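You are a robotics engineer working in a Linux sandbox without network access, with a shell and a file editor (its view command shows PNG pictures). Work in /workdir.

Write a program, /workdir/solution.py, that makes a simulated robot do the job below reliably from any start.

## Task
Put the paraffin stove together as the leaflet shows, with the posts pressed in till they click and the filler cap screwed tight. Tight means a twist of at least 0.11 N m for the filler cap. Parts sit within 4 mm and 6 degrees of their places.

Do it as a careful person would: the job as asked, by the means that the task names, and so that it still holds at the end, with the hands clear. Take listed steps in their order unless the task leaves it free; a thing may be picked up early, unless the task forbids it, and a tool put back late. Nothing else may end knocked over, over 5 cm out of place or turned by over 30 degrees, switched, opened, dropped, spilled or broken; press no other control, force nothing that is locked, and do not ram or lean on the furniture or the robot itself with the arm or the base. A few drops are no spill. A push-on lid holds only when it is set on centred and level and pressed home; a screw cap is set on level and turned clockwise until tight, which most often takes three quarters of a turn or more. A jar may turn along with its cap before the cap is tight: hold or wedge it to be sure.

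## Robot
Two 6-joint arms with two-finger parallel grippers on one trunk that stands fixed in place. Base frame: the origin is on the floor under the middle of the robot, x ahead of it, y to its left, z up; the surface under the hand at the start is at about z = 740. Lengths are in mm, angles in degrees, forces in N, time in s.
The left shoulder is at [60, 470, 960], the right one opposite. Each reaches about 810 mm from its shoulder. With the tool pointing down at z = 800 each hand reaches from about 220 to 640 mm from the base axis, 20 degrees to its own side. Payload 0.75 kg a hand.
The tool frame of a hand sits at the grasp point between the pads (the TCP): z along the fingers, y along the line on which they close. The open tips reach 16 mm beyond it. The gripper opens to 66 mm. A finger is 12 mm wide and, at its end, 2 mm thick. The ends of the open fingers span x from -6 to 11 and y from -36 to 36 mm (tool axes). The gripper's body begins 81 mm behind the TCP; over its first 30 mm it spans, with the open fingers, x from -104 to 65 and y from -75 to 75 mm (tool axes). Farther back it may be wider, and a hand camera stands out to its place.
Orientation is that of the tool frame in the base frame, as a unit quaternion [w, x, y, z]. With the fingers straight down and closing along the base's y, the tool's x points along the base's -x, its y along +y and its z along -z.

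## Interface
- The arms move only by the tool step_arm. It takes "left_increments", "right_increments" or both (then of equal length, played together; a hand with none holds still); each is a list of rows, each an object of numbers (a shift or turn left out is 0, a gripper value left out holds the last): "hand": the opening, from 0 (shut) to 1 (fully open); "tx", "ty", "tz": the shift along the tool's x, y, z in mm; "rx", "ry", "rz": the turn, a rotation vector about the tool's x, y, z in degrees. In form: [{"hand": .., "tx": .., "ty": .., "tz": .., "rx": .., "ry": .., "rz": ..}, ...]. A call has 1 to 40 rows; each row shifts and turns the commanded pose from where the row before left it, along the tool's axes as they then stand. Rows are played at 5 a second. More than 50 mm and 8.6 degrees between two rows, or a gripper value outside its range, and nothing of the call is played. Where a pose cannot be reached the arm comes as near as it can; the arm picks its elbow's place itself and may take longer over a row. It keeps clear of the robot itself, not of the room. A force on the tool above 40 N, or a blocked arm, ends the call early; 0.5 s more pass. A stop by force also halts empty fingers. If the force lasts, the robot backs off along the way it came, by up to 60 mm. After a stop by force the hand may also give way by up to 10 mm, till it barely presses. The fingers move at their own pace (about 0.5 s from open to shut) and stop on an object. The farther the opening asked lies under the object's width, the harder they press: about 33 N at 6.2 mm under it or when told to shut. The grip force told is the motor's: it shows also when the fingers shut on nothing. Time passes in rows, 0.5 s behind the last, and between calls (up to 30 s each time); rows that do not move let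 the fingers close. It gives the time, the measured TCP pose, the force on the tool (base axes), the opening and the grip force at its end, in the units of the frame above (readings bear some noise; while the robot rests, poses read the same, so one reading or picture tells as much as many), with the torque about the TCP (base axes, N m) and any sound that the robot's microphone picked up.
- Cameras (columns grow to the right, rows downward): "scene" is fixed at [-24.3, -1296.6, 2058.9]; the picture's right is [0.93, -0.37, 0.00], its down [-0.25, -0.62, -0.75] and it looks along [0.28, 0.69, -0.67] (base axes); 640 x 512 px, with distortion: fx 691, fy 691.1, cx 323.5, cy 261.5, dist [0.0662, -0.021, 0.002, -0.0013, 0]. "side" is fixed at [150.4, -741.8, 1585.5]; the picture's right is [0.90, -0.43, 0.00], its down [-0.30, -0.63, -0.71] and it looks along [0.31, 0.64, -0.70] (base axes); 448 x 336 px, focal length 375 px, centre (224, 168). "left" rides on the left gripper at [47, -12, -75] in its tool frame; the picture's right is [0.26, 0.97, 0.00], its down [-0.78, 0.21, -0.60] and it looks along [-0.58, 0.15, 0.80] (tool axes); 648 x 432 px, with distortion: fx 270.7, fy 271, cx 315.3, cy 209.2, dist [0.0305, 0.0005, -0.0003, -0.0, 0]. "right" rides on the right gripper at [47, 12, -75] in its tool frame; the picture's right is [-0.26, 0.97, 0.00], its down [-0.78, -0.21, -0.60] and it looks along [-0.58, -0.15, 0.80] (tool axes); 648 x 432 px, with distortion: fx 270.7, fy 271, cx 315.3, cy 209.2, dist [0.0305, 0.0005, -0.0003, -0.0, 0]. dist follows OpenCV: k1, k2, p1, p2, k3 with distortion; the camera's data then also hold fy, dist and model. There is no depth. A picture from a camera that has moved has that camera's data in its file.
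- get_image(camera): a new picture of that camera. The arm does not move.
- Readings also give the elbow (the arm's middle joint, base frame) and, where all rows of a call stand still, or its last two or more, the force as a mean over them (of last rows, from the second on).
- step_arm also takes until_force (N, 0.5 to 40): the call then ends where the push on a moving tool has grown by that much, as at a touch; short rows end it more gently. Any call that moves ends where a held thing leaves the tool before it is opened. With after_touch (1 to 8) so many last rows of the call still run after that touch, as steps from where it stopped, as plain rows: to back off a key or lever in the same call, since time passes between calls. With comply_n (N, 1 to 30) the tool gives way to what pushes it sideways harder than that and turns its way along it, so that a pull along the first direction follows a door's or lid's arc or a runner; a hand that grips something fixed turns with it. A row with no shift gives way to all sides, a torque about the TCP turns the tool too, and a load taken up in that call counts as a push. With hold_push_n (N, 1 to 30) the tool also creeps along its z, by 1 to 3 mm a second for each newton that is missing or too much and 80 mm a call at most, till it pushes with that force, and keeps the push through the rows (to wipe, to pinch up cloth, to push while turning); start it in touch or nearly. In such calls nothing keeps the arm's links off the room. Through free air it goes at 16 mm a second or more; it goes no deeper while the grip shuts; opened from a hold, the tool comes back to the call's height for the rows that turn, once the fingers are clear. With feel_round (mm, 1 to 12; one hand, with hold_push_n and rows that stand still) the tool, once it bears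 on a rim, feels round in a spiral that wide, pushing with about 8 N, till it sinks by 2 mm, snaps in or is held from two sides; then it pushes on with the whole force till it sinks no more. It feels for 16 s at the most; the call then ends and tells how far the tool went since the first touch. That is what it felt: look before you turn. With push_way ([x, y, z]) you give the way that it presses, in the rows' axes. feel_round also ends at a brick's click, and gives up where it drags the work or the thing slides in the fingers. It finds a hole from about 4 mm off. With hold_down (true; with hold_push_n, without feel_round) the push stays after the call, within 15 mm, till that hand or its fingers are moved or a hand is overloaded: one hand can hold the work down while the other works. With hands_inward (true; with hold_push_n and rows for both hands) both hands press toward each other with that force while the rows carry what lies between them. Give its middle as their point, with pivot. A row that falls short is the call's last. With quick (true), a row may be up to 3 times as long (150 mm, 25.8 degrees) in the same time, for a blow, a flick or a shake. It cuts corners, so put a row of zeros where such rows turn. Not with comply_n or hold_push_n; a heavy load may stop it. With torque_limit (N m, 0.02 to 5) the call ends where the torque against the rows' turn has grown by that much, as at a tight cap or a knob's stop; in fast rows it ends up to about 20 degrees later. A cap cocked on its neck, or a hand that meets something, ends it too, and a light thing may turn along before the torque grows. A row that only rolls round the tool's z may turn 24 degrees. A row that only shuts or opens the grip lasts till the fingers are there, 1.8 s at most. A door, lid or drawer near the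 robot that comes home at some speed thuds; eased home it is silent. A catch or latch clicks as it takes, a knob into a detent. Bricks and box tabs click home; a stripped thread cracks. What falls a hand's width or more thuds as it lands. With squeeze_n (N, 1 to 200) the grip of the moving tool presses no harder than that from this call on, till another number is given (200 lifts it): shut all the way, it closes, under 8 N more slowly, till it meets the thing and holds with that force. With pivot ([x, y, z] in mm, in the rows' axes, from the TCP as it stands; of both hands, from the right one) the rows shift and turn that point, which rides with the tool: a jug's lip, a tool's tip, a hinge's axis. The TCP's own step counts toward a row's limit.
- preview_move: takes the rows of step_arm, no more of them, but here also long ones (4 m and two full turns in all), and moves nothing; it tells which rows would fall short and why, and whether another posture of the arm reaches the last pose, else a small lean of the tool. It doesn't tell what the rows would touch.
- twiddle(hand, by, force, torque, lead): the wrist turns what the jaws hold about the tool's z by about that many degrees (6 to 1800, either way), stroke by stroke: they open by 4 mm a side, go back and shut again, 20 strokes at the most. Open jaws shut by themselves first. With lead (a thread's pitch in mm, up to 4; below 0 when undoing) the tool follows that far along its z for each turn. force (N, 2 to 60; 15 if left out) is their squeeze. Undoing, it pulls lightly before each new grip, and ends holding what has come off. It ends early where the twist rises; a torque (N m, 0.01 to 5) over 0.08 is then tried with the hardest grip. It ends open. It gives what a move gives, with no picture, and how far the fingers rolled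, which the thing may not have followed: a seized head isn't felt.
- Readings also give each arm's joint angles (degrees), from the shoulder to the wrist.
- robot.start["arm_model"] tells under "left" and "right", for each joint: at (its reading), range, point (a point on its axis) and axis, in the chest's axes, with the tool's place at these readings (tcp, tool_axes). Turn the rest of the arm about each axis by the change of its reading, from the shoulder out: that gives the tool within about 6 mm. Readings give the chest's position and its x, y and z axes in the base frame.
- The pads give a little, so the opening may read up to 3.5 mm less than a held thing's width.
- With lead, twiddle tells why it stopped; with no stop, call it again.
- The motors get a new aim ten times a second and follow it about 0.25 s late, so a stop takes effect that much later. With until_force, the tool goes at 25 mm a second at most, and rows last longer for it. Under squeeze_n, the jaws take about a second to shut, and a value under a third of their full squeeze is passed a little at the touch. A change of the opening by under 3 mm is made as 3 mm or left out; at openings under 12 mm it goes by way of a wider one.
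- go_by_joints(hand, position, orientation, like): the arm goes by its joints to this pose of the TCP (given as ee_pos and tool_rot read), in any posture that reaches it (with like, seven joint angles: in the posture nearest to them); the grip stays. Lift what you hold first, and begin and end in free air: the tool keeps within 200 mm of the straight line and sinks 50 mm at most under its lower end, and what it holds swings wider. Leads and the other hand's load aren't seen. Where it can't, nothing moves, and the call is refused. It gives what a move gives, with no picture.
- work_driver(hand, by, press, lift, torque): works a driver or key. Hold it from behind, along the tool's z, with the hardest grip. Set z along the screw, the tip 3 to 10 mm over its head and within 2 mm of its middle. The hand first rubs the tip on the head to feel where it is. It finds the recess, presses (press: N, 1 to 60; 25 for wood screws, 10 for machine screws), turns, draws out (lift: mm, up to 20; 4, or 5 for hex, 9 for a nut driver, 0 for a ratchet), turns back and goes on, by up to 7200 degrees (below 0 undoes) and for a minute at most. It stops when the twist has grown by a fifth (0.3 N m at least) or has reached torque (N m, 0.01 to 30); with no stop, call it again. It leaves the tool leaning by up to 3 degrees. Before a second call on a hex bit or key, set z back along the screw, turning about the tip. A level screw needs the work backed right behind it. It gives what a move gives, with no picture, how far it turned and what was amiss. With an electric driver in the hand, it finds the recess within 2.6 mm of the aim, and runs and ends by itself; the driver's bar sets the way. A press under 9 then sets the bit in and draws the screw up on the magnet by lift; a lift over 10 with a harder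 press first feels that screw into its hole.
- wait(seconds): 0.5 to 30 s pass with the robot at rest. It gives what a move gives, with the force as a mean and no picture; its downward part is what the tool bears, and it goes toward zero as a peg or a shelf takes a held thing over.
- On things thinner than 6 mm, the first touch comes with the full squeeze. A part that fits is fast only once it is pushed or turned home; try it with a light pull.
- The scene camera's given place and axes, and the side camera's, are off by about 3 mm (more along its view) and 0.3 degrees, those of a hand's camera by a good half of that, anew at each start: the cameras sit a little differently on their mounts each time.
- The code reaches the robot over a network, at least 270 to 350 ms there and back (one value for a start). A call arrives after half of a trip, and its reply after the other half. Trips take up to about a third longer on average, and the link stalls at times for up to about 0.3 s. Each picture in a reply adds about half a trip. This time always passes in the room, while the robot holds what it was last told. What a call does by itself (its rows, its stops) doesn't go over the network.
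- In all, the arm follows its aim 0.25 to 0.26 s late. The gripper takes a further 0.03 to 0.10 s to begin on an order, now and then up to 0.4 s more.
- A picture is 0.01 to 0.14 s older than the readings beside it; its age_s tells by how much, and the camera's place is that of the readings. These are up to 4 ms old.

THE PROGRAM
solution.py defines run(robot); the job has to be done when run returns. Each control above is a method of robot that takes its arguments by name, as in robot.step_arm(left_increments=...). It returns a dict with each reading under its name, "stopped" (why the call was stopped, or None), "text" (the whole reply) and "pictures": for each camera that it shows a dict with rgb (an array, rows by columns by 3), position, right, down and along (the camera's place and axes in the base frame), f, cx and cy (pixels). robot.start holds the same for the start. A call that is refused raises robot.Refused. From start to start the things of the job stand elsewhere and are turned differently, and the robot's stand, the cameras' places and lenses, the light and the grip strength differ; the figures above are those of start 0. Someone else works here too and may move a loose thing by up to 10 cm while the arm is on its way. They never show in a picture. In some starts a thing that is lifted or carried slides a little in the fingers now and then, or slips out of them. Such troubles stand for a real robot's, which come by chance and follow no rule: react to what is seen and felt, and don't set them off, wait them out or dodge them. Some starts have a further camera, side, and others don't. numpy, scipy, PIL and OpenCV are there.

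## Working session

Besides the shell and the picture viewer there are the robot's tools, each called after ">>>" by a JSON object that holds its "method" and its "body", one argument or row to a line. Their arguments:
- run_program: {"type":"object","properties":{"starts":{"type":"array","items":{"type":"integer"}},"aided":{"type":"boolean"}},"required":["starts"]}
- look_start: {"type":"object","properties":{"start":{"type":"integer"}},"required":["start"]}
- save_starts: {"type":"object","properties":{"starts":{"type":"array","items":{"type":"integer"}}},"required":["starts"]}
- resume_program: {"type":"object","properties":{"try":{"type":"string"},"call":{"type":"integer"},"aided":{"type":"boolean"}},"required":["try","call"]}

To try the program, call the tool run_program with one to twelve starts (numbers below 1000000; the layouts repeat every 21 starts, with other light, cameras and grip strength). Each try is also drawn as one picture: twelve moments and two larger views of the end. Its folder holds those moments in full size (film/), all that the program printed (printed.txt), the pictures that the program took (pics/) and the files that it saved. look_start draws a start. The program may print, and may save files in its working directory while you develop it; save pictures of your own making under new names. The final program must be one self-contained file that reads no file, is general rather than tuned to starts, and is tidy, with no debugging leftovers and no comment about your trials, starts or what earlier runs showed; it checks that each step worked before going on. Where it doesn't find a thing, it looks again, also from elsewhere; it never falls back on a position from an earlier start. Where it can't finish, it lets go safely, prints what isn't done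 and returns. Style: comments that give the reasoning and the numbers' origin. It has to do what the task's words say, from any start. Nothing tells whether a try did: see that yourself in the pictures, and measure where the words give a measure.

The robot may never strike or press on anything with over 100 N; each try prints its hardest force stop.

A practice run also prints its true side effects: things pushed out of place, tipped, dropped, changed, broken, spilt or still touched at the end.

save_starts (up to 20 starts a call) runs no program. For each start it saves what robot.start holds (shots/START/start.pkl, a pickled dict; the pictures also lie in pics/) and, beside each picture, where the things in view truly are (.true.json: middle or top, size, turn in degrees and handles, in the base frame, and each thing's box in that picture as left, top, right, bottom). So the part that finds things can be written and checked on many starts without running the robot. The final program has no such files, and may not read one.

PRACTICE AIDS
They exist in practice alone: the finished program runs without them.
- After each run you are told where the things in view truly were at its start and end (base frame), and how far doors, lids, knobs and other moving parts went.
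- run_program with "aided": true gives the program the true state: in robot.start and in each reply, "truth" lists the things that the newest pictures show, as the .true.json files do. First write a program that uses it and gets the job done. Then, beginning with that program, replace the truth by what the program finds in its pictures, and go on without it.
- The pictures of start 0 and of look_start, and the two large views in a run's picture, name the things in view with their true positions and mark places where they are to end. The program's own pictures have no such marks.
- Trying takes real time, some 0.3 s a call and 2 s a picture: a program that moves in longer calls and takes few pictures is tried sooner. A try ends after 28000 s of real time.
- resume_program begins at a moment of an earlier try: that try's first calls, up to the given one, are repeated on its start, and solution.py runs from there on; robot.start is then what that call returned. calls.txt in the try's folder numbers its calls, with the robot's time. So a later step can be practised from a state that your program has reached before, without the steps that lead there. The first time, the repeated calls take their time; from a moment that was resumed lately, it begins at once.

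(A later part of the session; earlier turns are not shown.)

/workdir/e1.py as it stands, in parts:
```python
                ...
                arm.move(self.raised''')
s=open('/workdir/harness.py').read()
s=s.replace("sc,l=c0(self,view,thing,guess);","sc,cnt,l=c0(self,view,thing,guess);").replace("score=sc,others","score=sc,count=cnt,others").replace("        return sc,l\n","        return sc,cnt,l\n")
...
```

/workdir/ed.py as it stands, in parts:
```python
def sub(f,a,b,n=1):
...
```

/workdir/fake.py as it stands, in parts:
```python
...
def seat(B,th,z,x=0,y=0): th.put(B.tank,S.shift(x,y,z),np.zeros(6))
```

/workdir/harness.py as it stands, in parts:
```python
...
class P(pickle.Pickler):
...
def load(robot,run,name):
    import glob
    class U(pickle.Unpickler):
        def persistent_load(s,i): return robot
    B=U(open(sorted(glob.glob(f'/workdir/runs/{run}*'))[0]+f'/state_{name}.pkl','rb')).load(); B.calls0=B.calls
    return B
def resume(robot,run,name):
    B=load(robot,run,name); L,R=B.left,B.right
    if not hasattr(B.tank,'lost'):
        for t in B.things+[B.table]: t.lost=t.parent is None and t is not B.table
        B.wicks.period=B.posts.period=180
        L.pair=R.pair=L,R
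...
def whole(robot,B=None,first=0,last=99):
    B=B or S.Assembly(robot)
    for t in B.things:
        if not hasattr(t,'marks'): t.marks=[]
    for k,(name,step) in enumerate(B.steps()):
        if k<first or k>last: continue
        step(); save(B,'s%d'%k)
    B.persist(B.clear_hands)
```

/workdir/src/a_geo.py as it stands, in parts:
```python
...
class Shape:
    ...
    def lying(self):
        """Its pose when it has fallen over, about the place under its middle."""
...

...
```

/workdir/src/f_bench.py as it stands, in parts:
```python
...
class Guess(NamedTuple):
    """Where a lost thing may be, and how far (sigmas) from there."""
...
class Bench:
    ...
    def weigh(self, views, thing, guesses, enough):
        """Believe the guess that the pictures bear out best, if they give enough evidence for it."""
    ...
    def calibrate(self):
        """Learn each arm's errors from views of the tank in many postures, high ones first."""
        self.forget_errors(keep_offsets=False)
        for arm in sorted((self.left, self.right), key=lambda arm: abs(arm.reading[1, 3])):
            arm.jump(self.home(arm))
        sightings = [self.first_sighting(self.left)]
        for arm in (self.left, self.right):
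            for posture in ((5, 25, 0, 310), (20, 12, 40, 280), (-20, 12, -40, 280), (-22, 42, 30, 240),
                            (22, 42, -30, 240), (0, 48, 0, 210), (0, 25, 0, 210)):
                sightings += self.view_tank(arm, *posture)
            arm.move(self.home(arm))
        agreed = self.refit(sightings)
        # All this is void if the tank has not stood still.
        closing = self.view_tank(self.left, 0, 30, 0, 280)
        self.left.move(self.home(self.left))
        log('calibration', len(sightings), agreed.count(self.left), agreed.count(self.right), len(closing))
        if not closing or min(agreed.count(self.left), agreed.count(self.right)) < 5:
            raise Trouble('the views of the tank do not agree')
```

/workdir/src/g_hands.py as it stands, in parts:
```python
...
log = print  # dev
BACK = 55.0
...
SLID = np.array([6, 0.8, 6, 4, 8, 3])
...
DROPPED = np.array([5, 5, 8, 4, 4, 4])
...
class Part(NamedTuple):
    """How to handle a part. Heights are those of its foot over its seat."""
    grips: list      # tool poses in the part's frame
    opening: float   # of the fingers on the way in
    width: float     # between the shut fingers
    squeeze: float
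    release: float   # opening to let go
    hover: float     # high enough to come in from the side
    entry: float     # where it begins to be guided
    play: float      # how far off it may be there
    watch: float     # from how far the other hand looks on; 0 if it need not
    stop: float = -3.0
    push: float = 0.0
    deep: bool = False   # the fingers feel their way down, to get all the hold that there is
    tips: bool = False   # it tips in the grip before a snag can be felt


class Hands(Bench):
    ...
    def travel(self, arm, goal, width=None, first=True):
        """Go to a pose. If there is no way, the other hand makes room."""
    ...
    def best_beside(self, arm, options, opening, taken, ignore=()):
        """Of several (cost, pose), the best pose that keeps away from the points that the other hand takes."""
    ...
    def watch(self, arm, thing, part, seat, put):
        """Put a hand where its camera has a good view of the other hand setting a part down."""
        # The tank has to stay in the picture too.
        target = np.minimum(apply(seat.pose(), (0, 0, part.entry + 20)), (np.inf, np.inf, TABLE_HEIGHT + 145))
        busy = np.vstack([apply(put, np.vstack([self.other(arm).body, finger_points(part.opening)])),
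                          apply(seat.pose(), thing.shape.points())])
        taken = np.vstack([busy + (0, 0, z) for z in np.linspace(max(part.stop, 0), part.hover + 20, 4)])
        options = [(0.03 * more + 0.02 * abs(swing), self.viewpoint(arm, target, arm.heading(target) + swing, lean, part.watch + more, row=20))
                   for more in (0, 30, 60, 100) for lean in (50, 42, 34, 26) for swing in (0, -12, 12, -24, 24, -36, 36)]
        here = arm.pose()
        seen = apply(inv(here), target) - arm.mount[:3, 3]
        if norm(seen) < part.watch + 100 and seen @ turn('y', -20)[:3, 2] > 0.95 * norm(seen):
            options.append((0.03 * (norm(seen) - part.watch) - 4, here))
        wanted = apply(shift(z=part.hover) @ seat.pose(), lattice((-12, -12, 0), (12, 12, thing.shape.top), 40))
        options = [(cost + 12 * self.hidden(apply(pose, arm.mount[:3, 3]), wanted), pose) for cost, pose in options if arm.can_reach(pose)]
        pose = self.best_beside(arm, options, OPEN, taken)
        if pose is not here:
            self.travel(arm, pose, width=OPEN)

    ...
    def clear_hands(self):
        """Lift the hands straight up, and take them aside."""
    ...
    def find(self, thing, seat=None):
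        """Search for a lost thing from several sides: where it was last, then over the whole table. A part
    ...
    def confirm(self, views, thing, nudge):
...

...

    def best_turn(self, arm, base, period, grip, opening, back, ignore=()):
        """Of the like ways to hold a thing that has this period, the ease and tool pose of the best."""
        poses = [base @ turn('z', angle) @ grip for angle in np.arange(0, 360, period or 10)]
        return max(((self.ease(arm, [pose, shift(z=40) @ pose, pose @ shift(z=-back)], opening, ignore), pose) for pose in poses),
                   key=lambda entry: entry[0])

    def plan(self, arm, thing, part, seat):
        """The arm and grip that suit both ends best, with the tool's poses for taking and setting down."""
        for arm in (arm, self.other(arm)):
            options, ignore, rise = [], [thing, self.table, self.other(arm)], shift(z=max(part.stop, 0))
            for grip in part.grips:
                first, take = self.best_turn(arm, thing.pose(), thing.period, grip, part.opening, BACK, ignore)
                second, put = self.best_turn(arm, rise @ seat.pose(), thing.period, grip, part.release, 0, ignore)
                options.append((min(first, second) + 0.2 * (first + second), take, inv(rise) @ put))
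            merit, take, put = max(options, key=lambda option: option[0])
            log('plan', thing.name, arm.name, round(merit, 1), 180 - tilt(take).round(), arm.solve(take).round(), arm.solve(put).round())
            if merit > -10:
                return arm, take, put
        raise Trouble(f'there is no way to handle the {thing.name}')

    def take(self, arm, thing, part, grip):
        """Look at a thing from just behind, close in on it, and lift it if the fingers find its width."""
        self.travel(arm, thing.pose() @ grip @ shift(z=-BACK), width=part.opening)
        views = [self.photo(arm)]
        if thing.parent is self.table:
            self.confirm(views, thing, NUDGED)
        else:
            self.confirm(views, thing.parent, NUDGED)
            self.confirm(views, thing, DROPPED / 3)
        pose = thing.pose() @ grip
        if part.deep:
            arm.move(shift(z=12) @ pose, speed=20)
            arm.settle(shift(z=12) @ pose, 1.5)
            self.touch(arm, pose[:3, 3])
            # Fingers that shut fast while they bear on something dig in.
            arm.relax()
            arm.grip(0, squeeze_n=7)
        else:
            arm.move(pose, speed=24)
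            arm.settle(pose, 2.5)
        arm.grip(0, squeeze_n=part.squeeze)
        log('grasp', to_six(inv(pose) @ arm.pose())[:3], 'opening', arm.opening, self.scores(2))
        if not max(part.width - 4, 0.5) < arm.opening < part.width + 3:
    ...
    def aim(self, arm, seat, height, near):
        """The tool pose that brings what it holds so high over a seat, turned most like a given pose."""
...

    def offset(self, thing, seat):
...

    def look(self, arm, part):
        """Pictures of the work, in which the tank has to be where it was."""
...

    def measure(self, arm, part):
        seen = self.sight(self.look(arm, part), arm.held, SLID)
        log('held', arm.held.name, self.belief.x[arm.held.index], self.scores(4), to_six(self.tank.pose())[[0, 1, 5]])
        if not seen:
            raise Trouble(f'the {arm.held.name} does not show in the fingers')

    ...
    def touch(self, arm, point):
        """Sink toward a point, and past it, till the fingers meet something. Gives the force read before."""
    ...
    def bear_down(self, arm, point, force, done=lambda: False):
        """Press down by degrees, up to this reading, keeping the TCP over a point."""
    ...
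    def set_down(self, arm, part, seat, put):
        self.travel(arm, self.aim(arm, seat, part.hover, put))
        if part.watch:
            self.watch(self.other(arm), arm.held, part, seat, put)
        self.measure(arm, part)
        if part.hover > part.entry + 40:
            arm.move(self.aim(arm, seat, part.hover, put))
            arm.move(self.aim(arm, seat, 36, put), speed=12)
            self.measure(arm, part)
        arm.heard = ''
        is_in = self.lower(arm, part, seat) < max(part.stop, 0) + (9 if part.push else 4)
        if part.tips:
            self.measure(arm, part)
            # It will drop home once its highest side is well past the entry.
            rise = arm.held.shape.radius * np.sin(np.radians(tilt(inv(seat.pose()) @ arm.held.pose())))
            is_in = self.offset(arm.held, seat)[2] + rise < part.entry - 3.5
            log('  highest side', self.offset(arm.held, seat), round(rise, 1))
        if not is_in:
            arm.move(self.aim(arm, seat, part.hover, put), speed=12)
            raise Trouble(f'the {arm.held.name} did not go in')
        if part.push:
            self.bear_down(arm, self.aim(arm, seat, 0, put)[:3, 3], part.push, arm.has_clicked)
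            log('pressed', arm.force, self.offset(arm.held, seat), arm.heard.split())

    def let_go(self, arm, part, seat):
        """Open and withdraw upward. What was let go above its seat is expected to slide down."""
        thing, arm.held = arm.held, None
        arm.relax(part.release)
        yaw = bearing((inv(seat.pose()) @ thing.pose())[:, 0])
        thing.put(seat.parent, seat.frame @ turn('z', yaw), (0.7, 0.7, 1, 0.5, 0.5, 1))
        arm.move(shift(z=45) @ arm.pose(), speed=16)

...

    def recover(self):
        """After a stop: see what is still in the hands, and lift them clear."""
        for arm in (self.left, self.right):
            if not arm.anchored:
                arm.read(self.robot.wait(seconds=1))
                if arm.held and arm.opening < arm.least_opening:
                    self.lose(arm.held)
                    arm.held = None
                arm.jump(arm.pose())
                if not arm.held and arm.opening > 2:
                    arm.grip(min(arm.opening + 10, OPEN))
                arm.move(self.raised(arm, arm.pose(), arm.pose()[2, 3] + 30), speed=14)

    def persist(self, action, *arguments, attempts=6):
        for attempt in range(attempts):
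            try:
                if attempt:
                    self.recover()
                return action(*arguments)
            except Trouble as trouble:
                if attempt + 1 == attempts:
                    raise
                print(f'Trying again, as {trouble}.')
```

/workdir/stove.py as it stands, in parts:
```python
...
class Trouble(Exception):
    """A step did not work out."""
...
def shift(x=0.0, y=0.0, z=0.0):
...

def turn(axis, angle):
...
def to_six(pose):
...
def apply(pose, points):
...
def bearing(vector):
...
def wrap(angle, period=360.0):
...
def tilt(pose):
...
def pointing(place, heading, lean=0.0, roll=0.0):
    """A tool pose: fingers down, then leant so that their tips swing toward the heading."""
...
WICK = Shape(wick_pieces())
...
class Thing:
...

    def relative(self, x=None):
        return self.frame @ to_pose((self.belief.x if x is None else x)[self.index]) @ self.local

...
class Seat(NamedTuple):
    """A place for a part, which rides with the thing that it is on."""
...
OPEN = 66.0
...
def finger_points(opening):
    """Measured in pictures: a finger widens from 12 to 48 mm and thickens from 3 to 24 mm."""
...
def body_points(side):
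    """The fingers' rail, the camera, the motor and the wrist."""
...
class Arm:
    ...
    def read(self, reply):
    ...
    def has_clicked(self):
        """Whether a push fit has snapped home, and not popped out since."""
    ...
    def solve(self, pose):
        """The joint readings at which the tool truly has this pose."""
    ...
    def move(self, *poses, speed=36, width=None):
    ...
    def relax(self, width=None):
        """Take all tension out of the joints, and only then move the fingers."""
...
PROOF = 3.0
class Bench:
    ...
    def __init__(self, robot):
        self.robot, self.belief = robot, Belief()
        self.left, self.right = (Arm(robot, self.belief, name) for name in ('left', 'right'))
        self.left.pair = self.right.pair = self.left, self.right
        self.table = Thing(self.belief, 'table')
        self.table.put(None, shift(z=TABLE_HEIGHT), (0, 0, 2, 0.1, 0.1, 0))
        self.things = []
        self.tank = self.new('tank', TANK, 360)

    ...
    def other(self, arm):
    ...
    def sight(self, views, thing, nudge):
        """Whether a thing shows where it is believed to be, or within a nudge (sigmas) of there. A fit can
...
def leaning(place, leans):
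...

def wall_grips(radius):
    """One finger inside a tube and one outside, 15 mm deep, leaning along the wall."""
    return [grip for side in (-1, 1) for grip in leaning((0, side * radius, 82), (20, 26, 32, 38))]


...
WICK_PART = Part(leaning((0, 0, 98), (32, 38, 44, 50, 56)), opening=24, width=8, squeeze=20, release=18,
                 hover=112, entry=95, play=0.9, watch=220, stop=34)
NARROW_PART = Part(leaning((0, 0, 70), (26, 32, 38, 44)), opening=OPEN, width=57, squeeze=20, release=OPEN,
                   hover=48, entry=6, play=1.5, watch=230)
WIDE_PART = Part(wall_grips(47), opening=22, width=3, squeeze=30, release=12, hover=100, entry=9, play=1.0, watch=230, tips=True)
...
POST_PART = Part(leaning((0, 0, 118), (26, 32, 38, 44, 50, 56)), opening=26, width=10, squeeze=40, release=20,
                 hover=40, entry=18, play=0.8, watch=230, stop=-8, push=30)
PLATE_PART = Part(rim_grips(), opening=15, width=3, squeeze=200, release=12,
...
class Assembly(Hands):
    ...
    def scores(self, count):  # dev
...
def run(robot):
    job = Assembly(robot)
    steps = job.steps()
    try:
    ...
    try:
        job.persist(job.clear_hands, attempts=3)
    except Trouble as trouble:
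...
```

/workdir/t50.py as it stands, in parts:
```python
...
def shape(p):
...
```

```bash
cd /workdir; python3 - <<'E'
from ed import sub
sub('f','''agreed.count(self.right)) < 5:''','''agreed.count(self.right)) < 5 - self.attempt:''')
sub('f','''        self.things = []
''','''        self.things, self.attempt, self.random = [], 0, np.random.default_rng(0)
''')
sub('g','''    deep: bool = False   # the fingers feel their way down, to get all the hold that there is
''','''    fallen: list = ()    # grips for when it lies on its side
    deep: bool = False   # the fingers feel their way down, to get all the hold that there is
''')
sub('g','''        pose = self.best_beside(arm, options, OPEN, taken)
''','''        # What did not work out is looked at from somewhere else.
        options = [(cost + 4 * self.attempt * self.random.random(), pose) for cost, pose in options]
        pose = self.best_beside(arm, options, OPEN, taken)
''')
sub('g','''    def best_turn(self, arm, base,''','''    def best_hold(self, arm, base,''')
sub('g','''        for arm in (arm, self.other(arm)):
            options, ignore, rise = [], [thing, self.table, self.other(arm)], shift(z=max(part.stop, 0))
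            for grip in part.grips:
                first, take = self.best_turn(arm, thing.pose(), thing.period, grip, part.opening, BACK, ignore)
                second, put = self.best_turn(arm, rise''','''        grips, period = (part.fallen, 360) if thing.lies() else (part.grips, thing.period)
        for arm in (arm, self.other(arm)):
            options, ignore, rise = [(-np.inf, None, None)], [thing, self.table, self.other(arm)], shift(z=max(part.stop, 0))
            for grip in grips:
                first, take = self.best_hold(arm, thing.pose(), period, grip, part.opening, BACK, ignore)
                second, put = self.best_hold(arm, rise''')
sub('g','''180 - tilt(take).round(), arm.solve(take).round(), arm.solve(put).round())''','''*(() if take is None else (180 - tilt(take).round(), arm.solve(take).round(), arm.solve(put).round())))''')
sub('c','''    def relative(self, x=None):''','''    def lies(self):
        return tilt(self.pose()) > 60

    def relative(self, x=None):''')
sub('g','''    def take(self, arm, thing, part, grip):
        """Look at a thing from just behind, close in on it, and lift it if the fingers find its width."""
        self.travel''','''    def approach(self, arm, thing, part, grip):
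        """Look at a thing from just behind the grip."""
        self.travel''')
sub('g','''            self.confirm(views, thing, DROPPED / 3)
        pose = thing.pose() @ grip
        if part.deep:
''','''            self.confirm(views, thing, DROPPED / 3)

    def take(self, arm, thing, part, grip):
        """Close in on a thing, and lift it if the fingers find its width."""
        pose = thing.pose() @ grip
        if part.deep or (thing.shape.is_rod and thing.lies()):
''')
sub('g','''        seen = self.sight(self.look(arm, part), arm.held, SLID)
''','''        """Find how the held thing sits in the fingers. At worst it has swung far round between them."""
        views, thing = self.look(arm, part), arm.held
        swings = [Guess(Seat(arm, turn('y', angle)), SLID, thing.relative()) for angle in range(-48, 49, 12) if angle]
        seen = self.sight(views, thing, SLID) or self.weigh(views, thing, swings, 3 * PROOF)
''')
sub('g','''            log('pressed', arm.force, self.offset(arm.held, seat), arm.heard.split())
''','''            log('pressed', arm.force, self.offset(arm.held, seat), arm.heard.split())
            arm.held.clicked = arm.has_clicked()
''')
sub('g','''        if not is_in:
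            arm.move(self.aim(arm, seat, part.hover, put), speed=12)
            raise Trouble(f'the {arm.held.name} did not go in')
        if part.push:
            self.bear_down(arm, self.aim(arm, seat, 0, put)[:3, 3], part.push, arm.has_clicked)
            log('pressed', arm.force, self.offset(arm.held, seat), arm.heard.split())
            arm.held.clicked = arm.has_clicked()
''','''        if part.push:
            if is_in:
                self.bear_down(arm, self.aim(arm, seat, 0, put)[:3, 3], part.push, arm.has_clicked)
            log('pressed', arm.force, self.offset(arm.held, seat), arm.heard.split())
            is_in = arm.held.clicked = arm.has_clicked()
        if not is_in:
            arm.move(self.aim(arm, seat, part.hover, put), speed=12)
            raise Trouble(f'the {arm.held.name} did not go in')
''')
s=open('src/g_hands.py').read()
i,j=s.index('    def let_go('),s.index('    def recover(')
s=s[:i]+'''    def settle_in(self, thing, seat):
        yaw = bearing((inv(seat.pose()) @ thing.pose())[:, 0])
        thing.put(seat.parent, seat.frame @ turn('z', yaw), (0.7, 0.7, 1, 0.5, 0.5, 1))

    def let_go(self, arm, opening, seat):
        """Open and withdraw upward. What was let go above its seat is expected to slide down."""
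        thing, arm.held = arm.held, None
        self.settle_in(thing, seat)
        arm.relax(opening)
        arm.move(shift(z=45) @ arm.pose(), speed=16)

    def put_back(self, arm):
        """Set what a hand holds down where it came from, by feel."""
        pose = arm.held.origin.pose() @ inv(arm.held.relative())
        self.travel(arm, shift(z=40) @ pose)
        self.touch(arm, pose[:3, 3])
        self.let_go(arm, min(arm.opening + 12, OPEN), arm.held.origin)

    def is_seated(self, thing, seat):
        """The task allows 4 mm and 6 degrees; measuring takes about a quarter of that."""
        pose = inv(seat.pose()) @ thing.pose()
        return norm(pose[:3, 3]) < 3 and tilt(pose) < 4.5 and not (thing.period and abs(wrap(bearing(pose[:, 0]), thing.period)) > 4.5)

    def verify(self, arm, thing, part, seat):
        self.confirm(self.look(arm, part), thing, DROPPED)
        log('check', thing.name, to_six(inv(seat.pose()) @ thing.pose()), self.scores(4))
        if not self.is_seated(thing, seat):
            raise Trouble(f'the {thing.name} is not seated')

    def pick_up(self, arm, thing, part, seat):
        """Gives the arm that now holds the thing and the tool's pose for setting it down, or no arm if a
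        close look shows that it is in its seat after all."""
        if thing.parent is not seat.parent and not thing.origin:
            thing.origin = Seat(thing.parent, thing.relative())
        arm, take, put = self.plan(arm, thing, part, seat)
        grip = inv(thing.pose()) @ take
        if part.watch:
            self.watch(self.other(arm), thing, part, seat, put)
        self.approach(arm, thing, part, grip)
        if self.is_seated(thing, seat) and not part.push:
            self.settle_in(thing, seat)
            return None, put
        self.take(arm, thing, part, grip)
        return arm, put

    def fit(self, arm, thing, part, seat):
        """Bring a part to its seat, from wherever an earlier attempt has left it."""
        if thing.clicked and thing.parent is seat.parent:
            return
        for base in (self.tank, thing.parent):
            if base in self.things and base.lost:
                self.find(base)
        if thing.lost:
            self.find(thing, seat)
        # What tips in the grip slides a little at each snag, and needs a fresh grip in the end.
        if thing.parent in (self.left, self.right) and part.tips and self.attempt % 4 == 3:
            self.put_back(thing.parent)
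        if thing.parent in (self.left, self.right):
            arm = thing.parent
            put = self.best_hold(arm, shift(z=max(part.stop, 0)) @ seat.pose(), thing.period, inv(thing.relative()),
                                 part.release, 0, [self.other(arm)])[1]
        else:
            arm, put = self.pick_up(arm, thing, part, seat)
        if arm:
            self.set_down(arm, part, seat, put)
            self.let_go(arm, part.release, seat)
            if not thing.clicked:
                self.verify(arm, thing, part, seat)

'''+s[j:]
i=s.index('    def persist(')
s=s[:i]+'''    def persist(self, action, *arguments, attempts=8):
        for self.attempt in range(attempts):
            try:
                if self.attempt:
                    self.recover()
                return action(*arguments)
            except Trouble as trouble:
                if self.attempt + 1 == attempts:
                    raise
                print(f'Trying again, as {trouble}.')

    def finish(self):
        """Leave nothing in the hands, and the hands clear."""
        for arm in (self.left, self.right):
            if arm.held:
                self.put_back(arm)
        self.clear_hands()
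'''
open('src/g_hands.py','w').write(s)
sub('h','''        job.persist(job.clear_hands, attempts=3)''','''        job.persist(job.finish, attempts=3)''')
sub('h','''def wall_grips(radius):''','''def either_way_up(grips):
    return [grip @ turn('z', roll) for grip in grips for roll in (0, 180)]


def tip_grips(radius, height):
    """For a rod on the table: the fingers' lowest corners touch the table beside it."""
    return either_way_up(pointing((radius, 0, height), 0, lean) @ shift(6, 0, -16.5) for lean in (36, 44, 52, 60))


def wall_grips(radius):''')
sub('h','''hover=112, entry=95, play=0.9, watch=220, stop=34)''','''hover=112, entry=95, play=0.9, watch=220, stop=34, fallen=tip_grips(4, 88))''')
sub('h','''hover=48, entry=6, play=1.5, watch=230)''','''hover=48, entry=6, play=1.5, watch=230, fallen=either_way_up(leaning((0, 0, 70), (32, 40, 48))))''')
sub('h','''watch=230, stop=-8, push=30)''','''watch=230, stop=-8, push=30, fallen=tip_grips(5, 108))''')
s=open('harness.py').read()
s=s.replace("B.persist(B.clear_hands)","B.persist(B.finish)")
s=s.replace("""        if not hasattr(t,'marks'): t.marks=[]
""","""        pass
""")
s=s.replace("B.calls0=B.calls\n","""B.calls0=B.calls
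    if not hasattr(B,'attempt'): B.attempt=0; B.random=np.random.default_rng(0)
    for t in B.things+[B.table]:
        for k,v in (('marks',[]),('origin',None),('clicked',False)):
            if not hasattr(t,k): setattr(t,k,v)
        if t.shape: t.shape.is_rod=t.shape.top>10*t.shape.radius
""")
open('harness.py','w').write(s)
E
python3 build.py; python3 - <<'E'
import stove as S, numpy as np
np.set_printoptions(precision=1,suppress=True)
for g in S.WICK_PART.fallen[:4]:
    T=S.WICK.lying()@g; P=S.apply(T,S.finger_points(20)); print(T[:3,3],T[:3,2],T[:3,0],P[:,2].min(), S.apply(T,S.body_points(1))[:,2].min())
E
```

```text
[40.8  0.  14.6] [-0.8  0.  -0.6] [-0.6  0.   0.8] 5.329070518200751e-15 -13.745609818134072
[40.8  0.  14.6] [-0.8  0.  -0.6] [ 0.6  0.  -0.8] 3.552713678800501e-15 0.7602806460071516
[38.7  0.  15.8] [-0.7  0.  -0.7] [-0.7  0.   0.7] 5.329070518200751e-15 6.959107872990375
[38.7  0.  15.8] [-0.7  0.  -0.7] [ 0.7  0.  -0.7] 5.329070518200751e-15 14.868267342886849
```

```bash
cd /workdir && ls && wc -l src/*.py && cat build.py && cat harness.py
```

```text
__pycache__
build.py
dev.py
dry.py
e1.py
e2.py
e3.py
ed.py
fake.py
final.py
harness.py
kin.py
ld.py
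lg.py
lib_true.py
mont.py
off.py
ov.py
pics
plot.py
rep.sh
runs
shots
solution.py
src
src_037
src_043
start0
stove.py
t1.py
t10.py
t11.py
t12.py
t13.py
t14.py
t15.py
t16.py
t17.py
t18.py
t19.py
t2.py
t20.py
t21.py
t22.py
t23.py
t24.py
t25.py
t26.py
t27.py
t28.py
t29.py
t3.py
t30.py
t31.py
t32.py
t33.py
t34.py
t35.py
t36.py
t37.py
t38.py
t39.py
t4.py
t40.py
t41.py
t42.py
t43.py
t44.py
t45.py
t5.py
t50.py
t51.py
t52.py
t53.py
t6.py
t7.py
t8.py
t9.py
v
vis0.py
  168 src/a_geo.py
   56 src/b_parts.py
   87 src/c_belief.py
  281 src/d_arm.py
  275 src/e_vision.py
  222 src/f_bench.py
  487 src/g_hands.py
  181 src/h_steps.py
 1757 total
import glob,re
s='\n\n'.join(open(f).read().rstrip('\n')+'\n' for f in sorted(glob.glob('/workdir/src/*.py')))
open('/workdir/stove.py','w').write(s)
t=''.join(l for l in s.splitlines(True) if not l.rstrip().endswith('# dev') and not l.lstrip().startswith('log('))
t=re.sub(r'\n\n\n(    +)',r'\n\n\1',t)
open('/workdir/final.py','w').write(t)
# dev only: logs calls and fits
import pickle,time,os,traceback,numpy as np
import stove as S
np.set_printoptions(precision=2,suppress=True,linewidth=200)
class Proxy:
    def __init__(s,robot):
        s._r=robot; s.start=robot.start; s.Refused=robot.Refused; s.log=[('start',{},s.strip(robot.start))]; s.npic=0; s.fits=[]; s.t=0; s.truth=robot.start.get('truth')
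    def strip(s,r):
        r=dict(r)
        if r.get('pictures'): r['pictures']={k:{a:b for a,b in v.items() if a!='rgb'} for k,v in r['pictures'].items()}
        return r
    def __getattr__(s,n):
        f=getattr(s._r,n)
        def call(**kw):
            r=f(**kw); s.log.append((n,kw,s.strip(r))); s.t=r.get('t',s.t)
            if n=='get_image': s.npic+=1; s.truth=r.get('truth',s.truth)
            extra=[l for l in r['text'].split('\n') if l and not any(l.startswith(k) for k in ('t:','left_','right_','chest','left joints','right joints'))] if n!='get_image' else []
            if r.get('stopped') or extra: print(f'  [{len(s.log)-1}] !!',n,r['stopped'],extra)
            return r
        return call
def hook(px):
    m0=S.match; ph0=S.Bench.photo
    def photo(self,arm):
        LAST[:]=[self]; v=ph0(self,arm); v.n=px.npic; v.call=len(px.log)-1; return v
    S.Bench.photo=photo
    c0=S.Bench.compare
    def compare(self,view,thing,guess=None):
        sc,cnt,l=c0(self,view,thing,guess); C=S.inv(view.pose())
        px.fits.append(dict(n=view.n,call=view.call,arm=view.arm.name,name=thing.name,shape=thing.shape,pose=C@thing.pose(),prior=l[1],change=l[2],info=l[3],score=sc,count=cnt,others=[(o.shape,C@o.pose()) for o in self.known([thing])],free=np.packbits(view.free>0),cam=view.pose(),guess=guess))
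        return sc,cnt,l
    S.Bench.compare=compare
LAST=[]
def dump():
    if LAST: save(LAST[-1],'end')
def go(robot,f):
    px=Proxy(robot); hook(px); t=time.time()
    try: f(px)
    except S.Trouble as e: print('TROUBLE',e); dump()
    except Exception: traceback.print_exc(); dump()
    finally:
        pickle.dump(dict(log=px.log,fits=px.fits),open('log.pkl','wb')); print('real %.0fs cpu %.0fs calls %d'%(time.time()-t,time.process_time(),len(px.log)))

class P(pickle.Pickler):
    def persistent_id(s,o): return 'robot' if isinstance(o,Proxy) else None
def save(B,name):
    B.calls=getattr(B,'calls0',0)+len(B.robot.log)-1
    with open(f'state_{name}.pkl','wb') as f: P(f).dump(B)
    print(f'== saved {name} at call {B.calls} t={B.robot.t}')
def load(robot,run,name):
    import glob
    class U(pickle.Unpickler):
        def persistent_load(s,i): return robot
    B=U(open(sorted(glob.glob(f'/workdir/runs/{run}*'))[0]+f'/state_{name}.pkl','rb')).load(); B.calls0=B.calls
    if not hasattr(B,'attempt'): B.attempt=0; B.random=np.random.default_rng(0)
    for t in B.things+[B.table]:
        for k,v in (('marks',[]),('origin',None),('clicked',False)):
            if not hasattr(t,k): setattr(t,k,v)
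        if t.shape: t.shape.is_rod=t.shape.top>10*t.shape.radius
    return B
def resume(robot,run,name):
    B=load(robot,run,name); L,R=B.left,B.right
    if not hasattr(B.tank,'lost'):
        for t in B.things+[B.table]: t.lost=t.parent is None and t is not B.table
        B.wicks.period=B.posts.period=180
        L.pair=R.pair=L,R
        for a in (L,R): a.read(robot.start); a.anchored=False; a.least_opening=0
    return B
def whole(robot,B=None,first=0,last=99):
    B=B or S.Assembly(robot)
    for t in B.things:
        pass
    for k,(name,step) in enumerate(B.steps()):
        if k<first or k>last: continue
        step(); save(B,'s%d'%k)
    B.persist(B.finish)
```

```bash
cd /workdir && cat src/a_geo.py src/b_parts.py
```

```text
from typing import NamedTuple

import cv2
import numpy as np
from numpy.linalg import inv, norm
from scipy.spatial import cKDTree
from scipy.spatial.transform import Rotation


class Trouble(Exception):
    """A step did not work out."""


# ---------------------------------------------------------------- poses (4x4; mm, degrees)

def shift(x=0.0, y=0.0, z=0.0):
    pose = np.eye(4)
    pose[:3, 3] = x, y, z
    return pose


def turn(axis, angle):
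    c, s = np.cos(np.radians(angle)), np.sin(np.radians(angle))
    i, j = {'x': (1, 2), 'y': (2, 0), 'z': (0, 1)}[axis]
    pose = np.eye(4)
    pose[i, i], pose[i, j], pose[j, i], pose[j, j] = c, -s, s, c
    return pose


def to_pose(six):
    """The pose of a shift and a rotation vector."""
    pose = shift(*six[:3])
    pose[:3, :3] = cv2.Rodrigues(np.radians(six[3:]))[0]
    return pose


def to_six(pose):
    return np.r_[pose[:3, 3], Rotation.from_matrix(pose[:3, :3]).as_rotvec(degrees=True)]


def apply(pose, points):
    return np.asarray(points, float) @ pose[:3, :3].T + pose[:3, 3]


def polar(radius, angle, z=0.0):
    return np.array([radius * np.cos(np.radians(angle)), radius * np.sin(np.radians(angle)), z])


def bearing(vector):
    return np.degrees(np.arctan2(vector[1], vector[0]))


def wrap(angle, period=360.0):
    return (angle + period / 2) % period - period / 2


def tilt(pose):
    return np.degrees(np.arccos(np.clip(pose[2, 2], -1, 1)))


def pointing(place, heading, lean=0.0, roll=0.0):
    """A tool pose: fingers down, then leant so that their tips swing toward the heading."""
    return shift(*place) @ turn('z', heading) @ turn('y', 180 - lean) @ turn('z', roll)


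# ---------------------------------------------------------------- shapes

TABLE, GREEN, BLACK, BRASS, RED, WHITE, WOOD, SHINY, RIM, MESH = range(10)


class Shape:
    """A body made of turned pieces (material, axis, profile of radius and height) and of
    upright boxes (material, pose of the middle, half sizes)."""

    def __init__(self, lathes=(), boxes=()):
        self.lathes, self.boxes = list(lathes), list(boxes)
        # Flat rings get a trace of slope, so that one formula serves for every cone.
        self.cones = np.array([(axis[0], axis[1], r0, z0, r1, z1 if z1 != z0 else z0 + 0.01, material)
                               for material, axis, profile in self.lathes
                               for (r0, z0), (r1, z1) in zip(profile, profile[1:])]).reshape(-1, 7)
        self.rings = np.array(sorted({(axis[0], axis[1], r, z) for _, axis, profile in self.lathes
                                      for r, z in profile if r > 0})).reshape(-1, 4)
        corners = [apply(pose, np.multiply(half, (a, b, c))) for _, pose, half in self.boxes
                   for a in (-1, 1) for b in (-1, 1) for c in (-1, 1)]
        spans = np.array([(np.hypot(x, y) + r, z) for x, y, r, z in self.rings]
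                         + [(np.hypot(x, y), z) for x, y, z in corners])
        self.radius, self.top = spans.max(0)
        self.middle = np.array([0, 0, (self.top + spans[:, 1].min()) / 2])
        self.bound = np.hypot(spans[:, 0], spans[:, 1] - self.middle[2]).max()
        self.is_rod = self.top > 10 * self.radius

    def lying(self):
        """Its pose when it has fallen over, about the place under its middle."""
        return shift(-self.top / 2, 0, self.radius) @ turn('y', 90)

    def core(self):
        """A plainer shape to search for: a rack's block, or else what is round about the axis."""
        block = [piece for piece in self.boxes if piece[0] == WOOD]
        return Shape(boxes=block) if block else Shape(piece for piece in self.lathes if norm(piece[1][:2]) == 0)

    def points(self):
        """Points on the rims."""
        return np.array([polar(r, angle, z) + (x, y, 0) for x, y, r, z in self.rings
                         for angle in np.linspace(0, 360, 4 + int(r / 4), endpoint=False)])

    def gap(self, points):
        """How far each point keeps from the body, taken as solid down to the ground."""
        x, y, r, z = self.rings.T
        beside = [np.hypot(points[:, :1] - x, points[:, 1:2] - y) - r]
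        above = [points[:, 2:] - z]
        for _, pose, half in self.boxes:
            outside = np.abs(apply(inv(pose), points)) - half
            beside.append(outside[:, :2].max(1, keepdims=True))
            above.append(points[:, 2:] - pose[2, 3] - half[2])
        return np.maximum(np.hstack(beside), np.hstack(above)).min(1)

    def cast(self, eye, rays):
        """How far each unit ray from the eye goes till it meets the body, and what it meets."""
        depth, material = np.full(len(rays), np.inf), np.zeros(len(rays), int)
        near = norm(np.cross(rays, self.middle - eye), axis=1) < self.bound
        rays, hits, kinds = rays[near], [], []
        x, y, r0, z0, r1, z1, cone_material = self.cones.T
        slope = (r1 - r0) / (z1 - z0)
        ex, ey, er = eye[0] - x, eye[1] - y, r0 + slope * (eye[2] - z0)
        dx, dy, dz = rays.T[:, :, None]
        a = dx ** 2 + dy ** 2 - (slope * dz) ** 2
        b = dx * ex + dy * ey - slope * dz * er
        with np.errstate(invalid='ignore', divide='ignore'):
            root = np.sqrt(b * b - a * (ex ** 2 + ey ** 2 - er ** 2))
            for t in ((-b - root) / a, (-b + root) / a):
                z = eye[2] + t * dz
                hits.append(np.where((t > 0) & ((z - z0) * (z - z1) <= 0), t, np.inf))
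                kinds += list(cone_material)
            for box_material, pose, half in self.boxes:
                start, way = apply(inv(pose), eye), rays @ pose[:3, :3]
                t = np.stack([(half - start) / way, (np.negative(half) - start) / way])
                enter, leave = t.min(0).max(1), t.max(0).min(1)
                hits.append(np.where((enter > 0) & (enter < leave), enter, np.inf)[:, None])
                kinds.append(box_material)
        hits = np.hstack(hits)
        depth[near], material[near] = hits.min(1), np.array(kinds)[hits.argmin(1)]
        return depth, np.where(np.isfinite(depth), material, TABLE)

    def outline(self, eye, step):
        """Points, about a step apart, and their tangents on all lines that may show as edges."""
        points, tangents, lines = [], [], []
        for x, y, r, z in self.rings:
            angle = np.linspace(0, 2 * np.pi, int(np.clip(2 * np.pi * r / step, 12, 110)), endpoint=False)
            c, s = np.cos(angle), np.sin(angle)
            points.append(np.c_[x + r * c, y + r * s, z + 0 * c])
            tangents.append(np.c_[-s, c, 0 * c])
        for x, y, r0, z0, r1, z1, _ in self.cones:
            toward = eye[:2] - (x, y)
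            cosine = (r0 + (r1 - r0) / (z1 - z0) * (eye[2] - z0)) / max(norm(toward), 1e-6)
            if abs(cosine) < 1 and abs(z1 - z0) > 3:
                for side in (-1, 1):
                    angle = bearing(toward) + side * np.degrees(np.arccos(cosine))
                    lines.append((polar(r0, angle, z0) + (x, y, 0), polar(r1, angle, z1) + (x, y, 0)))
        for _, pose, half in self.boxes:
            for axis in range(3):
                for a, b in ((1, 1), (1, -1), (-1, 1), (-1, -1)):
                    lines.append([apply(pose, np.roll((end, a, b), axis) * half) for end in (-1, 1)])
        for start, end in lines:
            length = norm(end - start)
            count = max(1, int(length / step))
            points.append(start + (np.arange(count)[:, None] + 0.5) / count * (end - start))
            tangents.append(np.tile((end - start) / length, (count, 1)))
        return np.vstack(points), np.vstack(tangents)
# The parts, measured in hand-camera pictures. Each has its origin under its middle; the tank's x
# points away from the filler neck, at the far socket.
AXIS = (0, 0)
TUBES = [polar(38, 22.5 + 45 * k, 101) for k in range(8)]
SOCKETS = [polar(98, 120 * k, 73) for k in range(3)]
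NECK = polar(95.3, 180, 70)
DECK = 92.0


def sleeve_shape(outer):
    """Perforated sheet between two beads."""
    wall = outer - 1.2
    return Shape([(MESH, AXIS, [(outer - 2, 80), (outer - 2, 0), (outer, 0), (outer, 2), (wall, 3), (wall, 77), (outer, 78), (outer, 80)]),
                  (RIM, AXIS, [(outer, 80), (outer - 2, 80)])])


def mouth_pieces(top, rim, outer, inner, foot):
    return [(SHINY, top, [(outer, foot), (outer, top[2])]), (rim, top, [(outer, top[2]), (inner, top[2])]),
            (BLACK, top, [(inner, top[2]), (0, top[2] - 1)])]


def wick_pieces(axis=AXIS, foot=0.0):
    return [(SHINY, axis, [(0, foot), (4, foot), (4, foot + 80)]),
            (WHITE, axis, [(4, foot + 80), (4, foot + 114), (0, foot + 114)])]


def post_pieces(axis=AXIS, foot=0.0):
    return [(SHINY, axis, [(0, foot), (5, foot), (5, foot + 122), (3.3, foot + 122), (3.3, foot + 133), (0, foot + 136)])]


TANK = Shape(
    [(GREEN, AXIS, [(119.5, 0), (119.5, 44), (116.7, 50.3), (112.7, 54.7), (50, 56), (50, 88.5)]),
     (BLACK, AXIS, [(50, 88.5), (70.6, 88.5), (70.6, 98.5), (68.7, 99.4), (67.3, 96), (67.3, DECK), (27, DECK),
                    (22.2, 101.4), (0, 101.4)])]
    + mouth_pieces(NECK, BRASS, 13.1, 10.5, 55)
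    + [piece for tube in TUBES for piece in mouth_pieces(tube, BRASS, 6.55, 0, DECK)[:2]]
    + [piece for socket in SOCKETS for piece in mouth_pieces(socket, RIM, 9, 5.3, 55)])
CAP = Shape([(RED, AXIS, [(0, 0), (16.4, 0), (16.4, 17), (0, 17)])])
WICK = Shape(wick_pieces())
POST = Shape(post_pieces())
NARROW, WIDE = sleeve_shape(29), sleeve_shape(48)
JACKET = Shape([(GREEN, AXIS, [(64, 0), (66, 0), (66, 80), (64, 80), (64, 0)])])
SPREADER = Shape([(BLACK, AXIS, [(0, 0), (25, 0), (25, 6), (30.5, 6), (30.5, 9.5), (7, 9.5)]),
                  (SHINY, AXIS, [(7, 9.5), (7, 24)]), (BRASS, AXIS, [(7, 24), (0, 24)])])
PLATE = Shape([(GREEN, AXIS, [(68.5, 3), (68.5, 0), (116.5, 0), (116.5, 17), (113.5, 17), (113.5, 3), (68.5, 3)])]
              + [(SHINY, polar(98, 120 * k), [(4, 3.1), (0, 3.1)]) for k in range(3)])
SUPPORT = Shape([(BLACK, AXIS, [(83.5, 0), (91.7, 0), (91.7, 8), (83.5, 8), (83.5, 0)])],
                [(BLACK, turn('z', 45 + 90 * k) @ shift(r, 0, z), half) for k in range(4)
                 for r, z, half in ((62, 25, (29, 3, 7)), (87.5, 13, (4.5, 5, 5)))])
WICK_RACK, POST_RACK = (36.5, 72, 20.5), (30, 46, 19)
WICK_HOLES = [np.array([x, y, 6.0]) for x in (-18, 18) for y in (-51, -17, 17, 51)]
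POST_HOLES = [np.array([0, y, 6.0]) for y in (-32, 0, 32)]


def rack_shape(half, pieces, holes):
    return Shape([piece for hole in holes for piece in pieces(hole, hole[2])], [(WOOD, shift(z=half[2]), half)])
```

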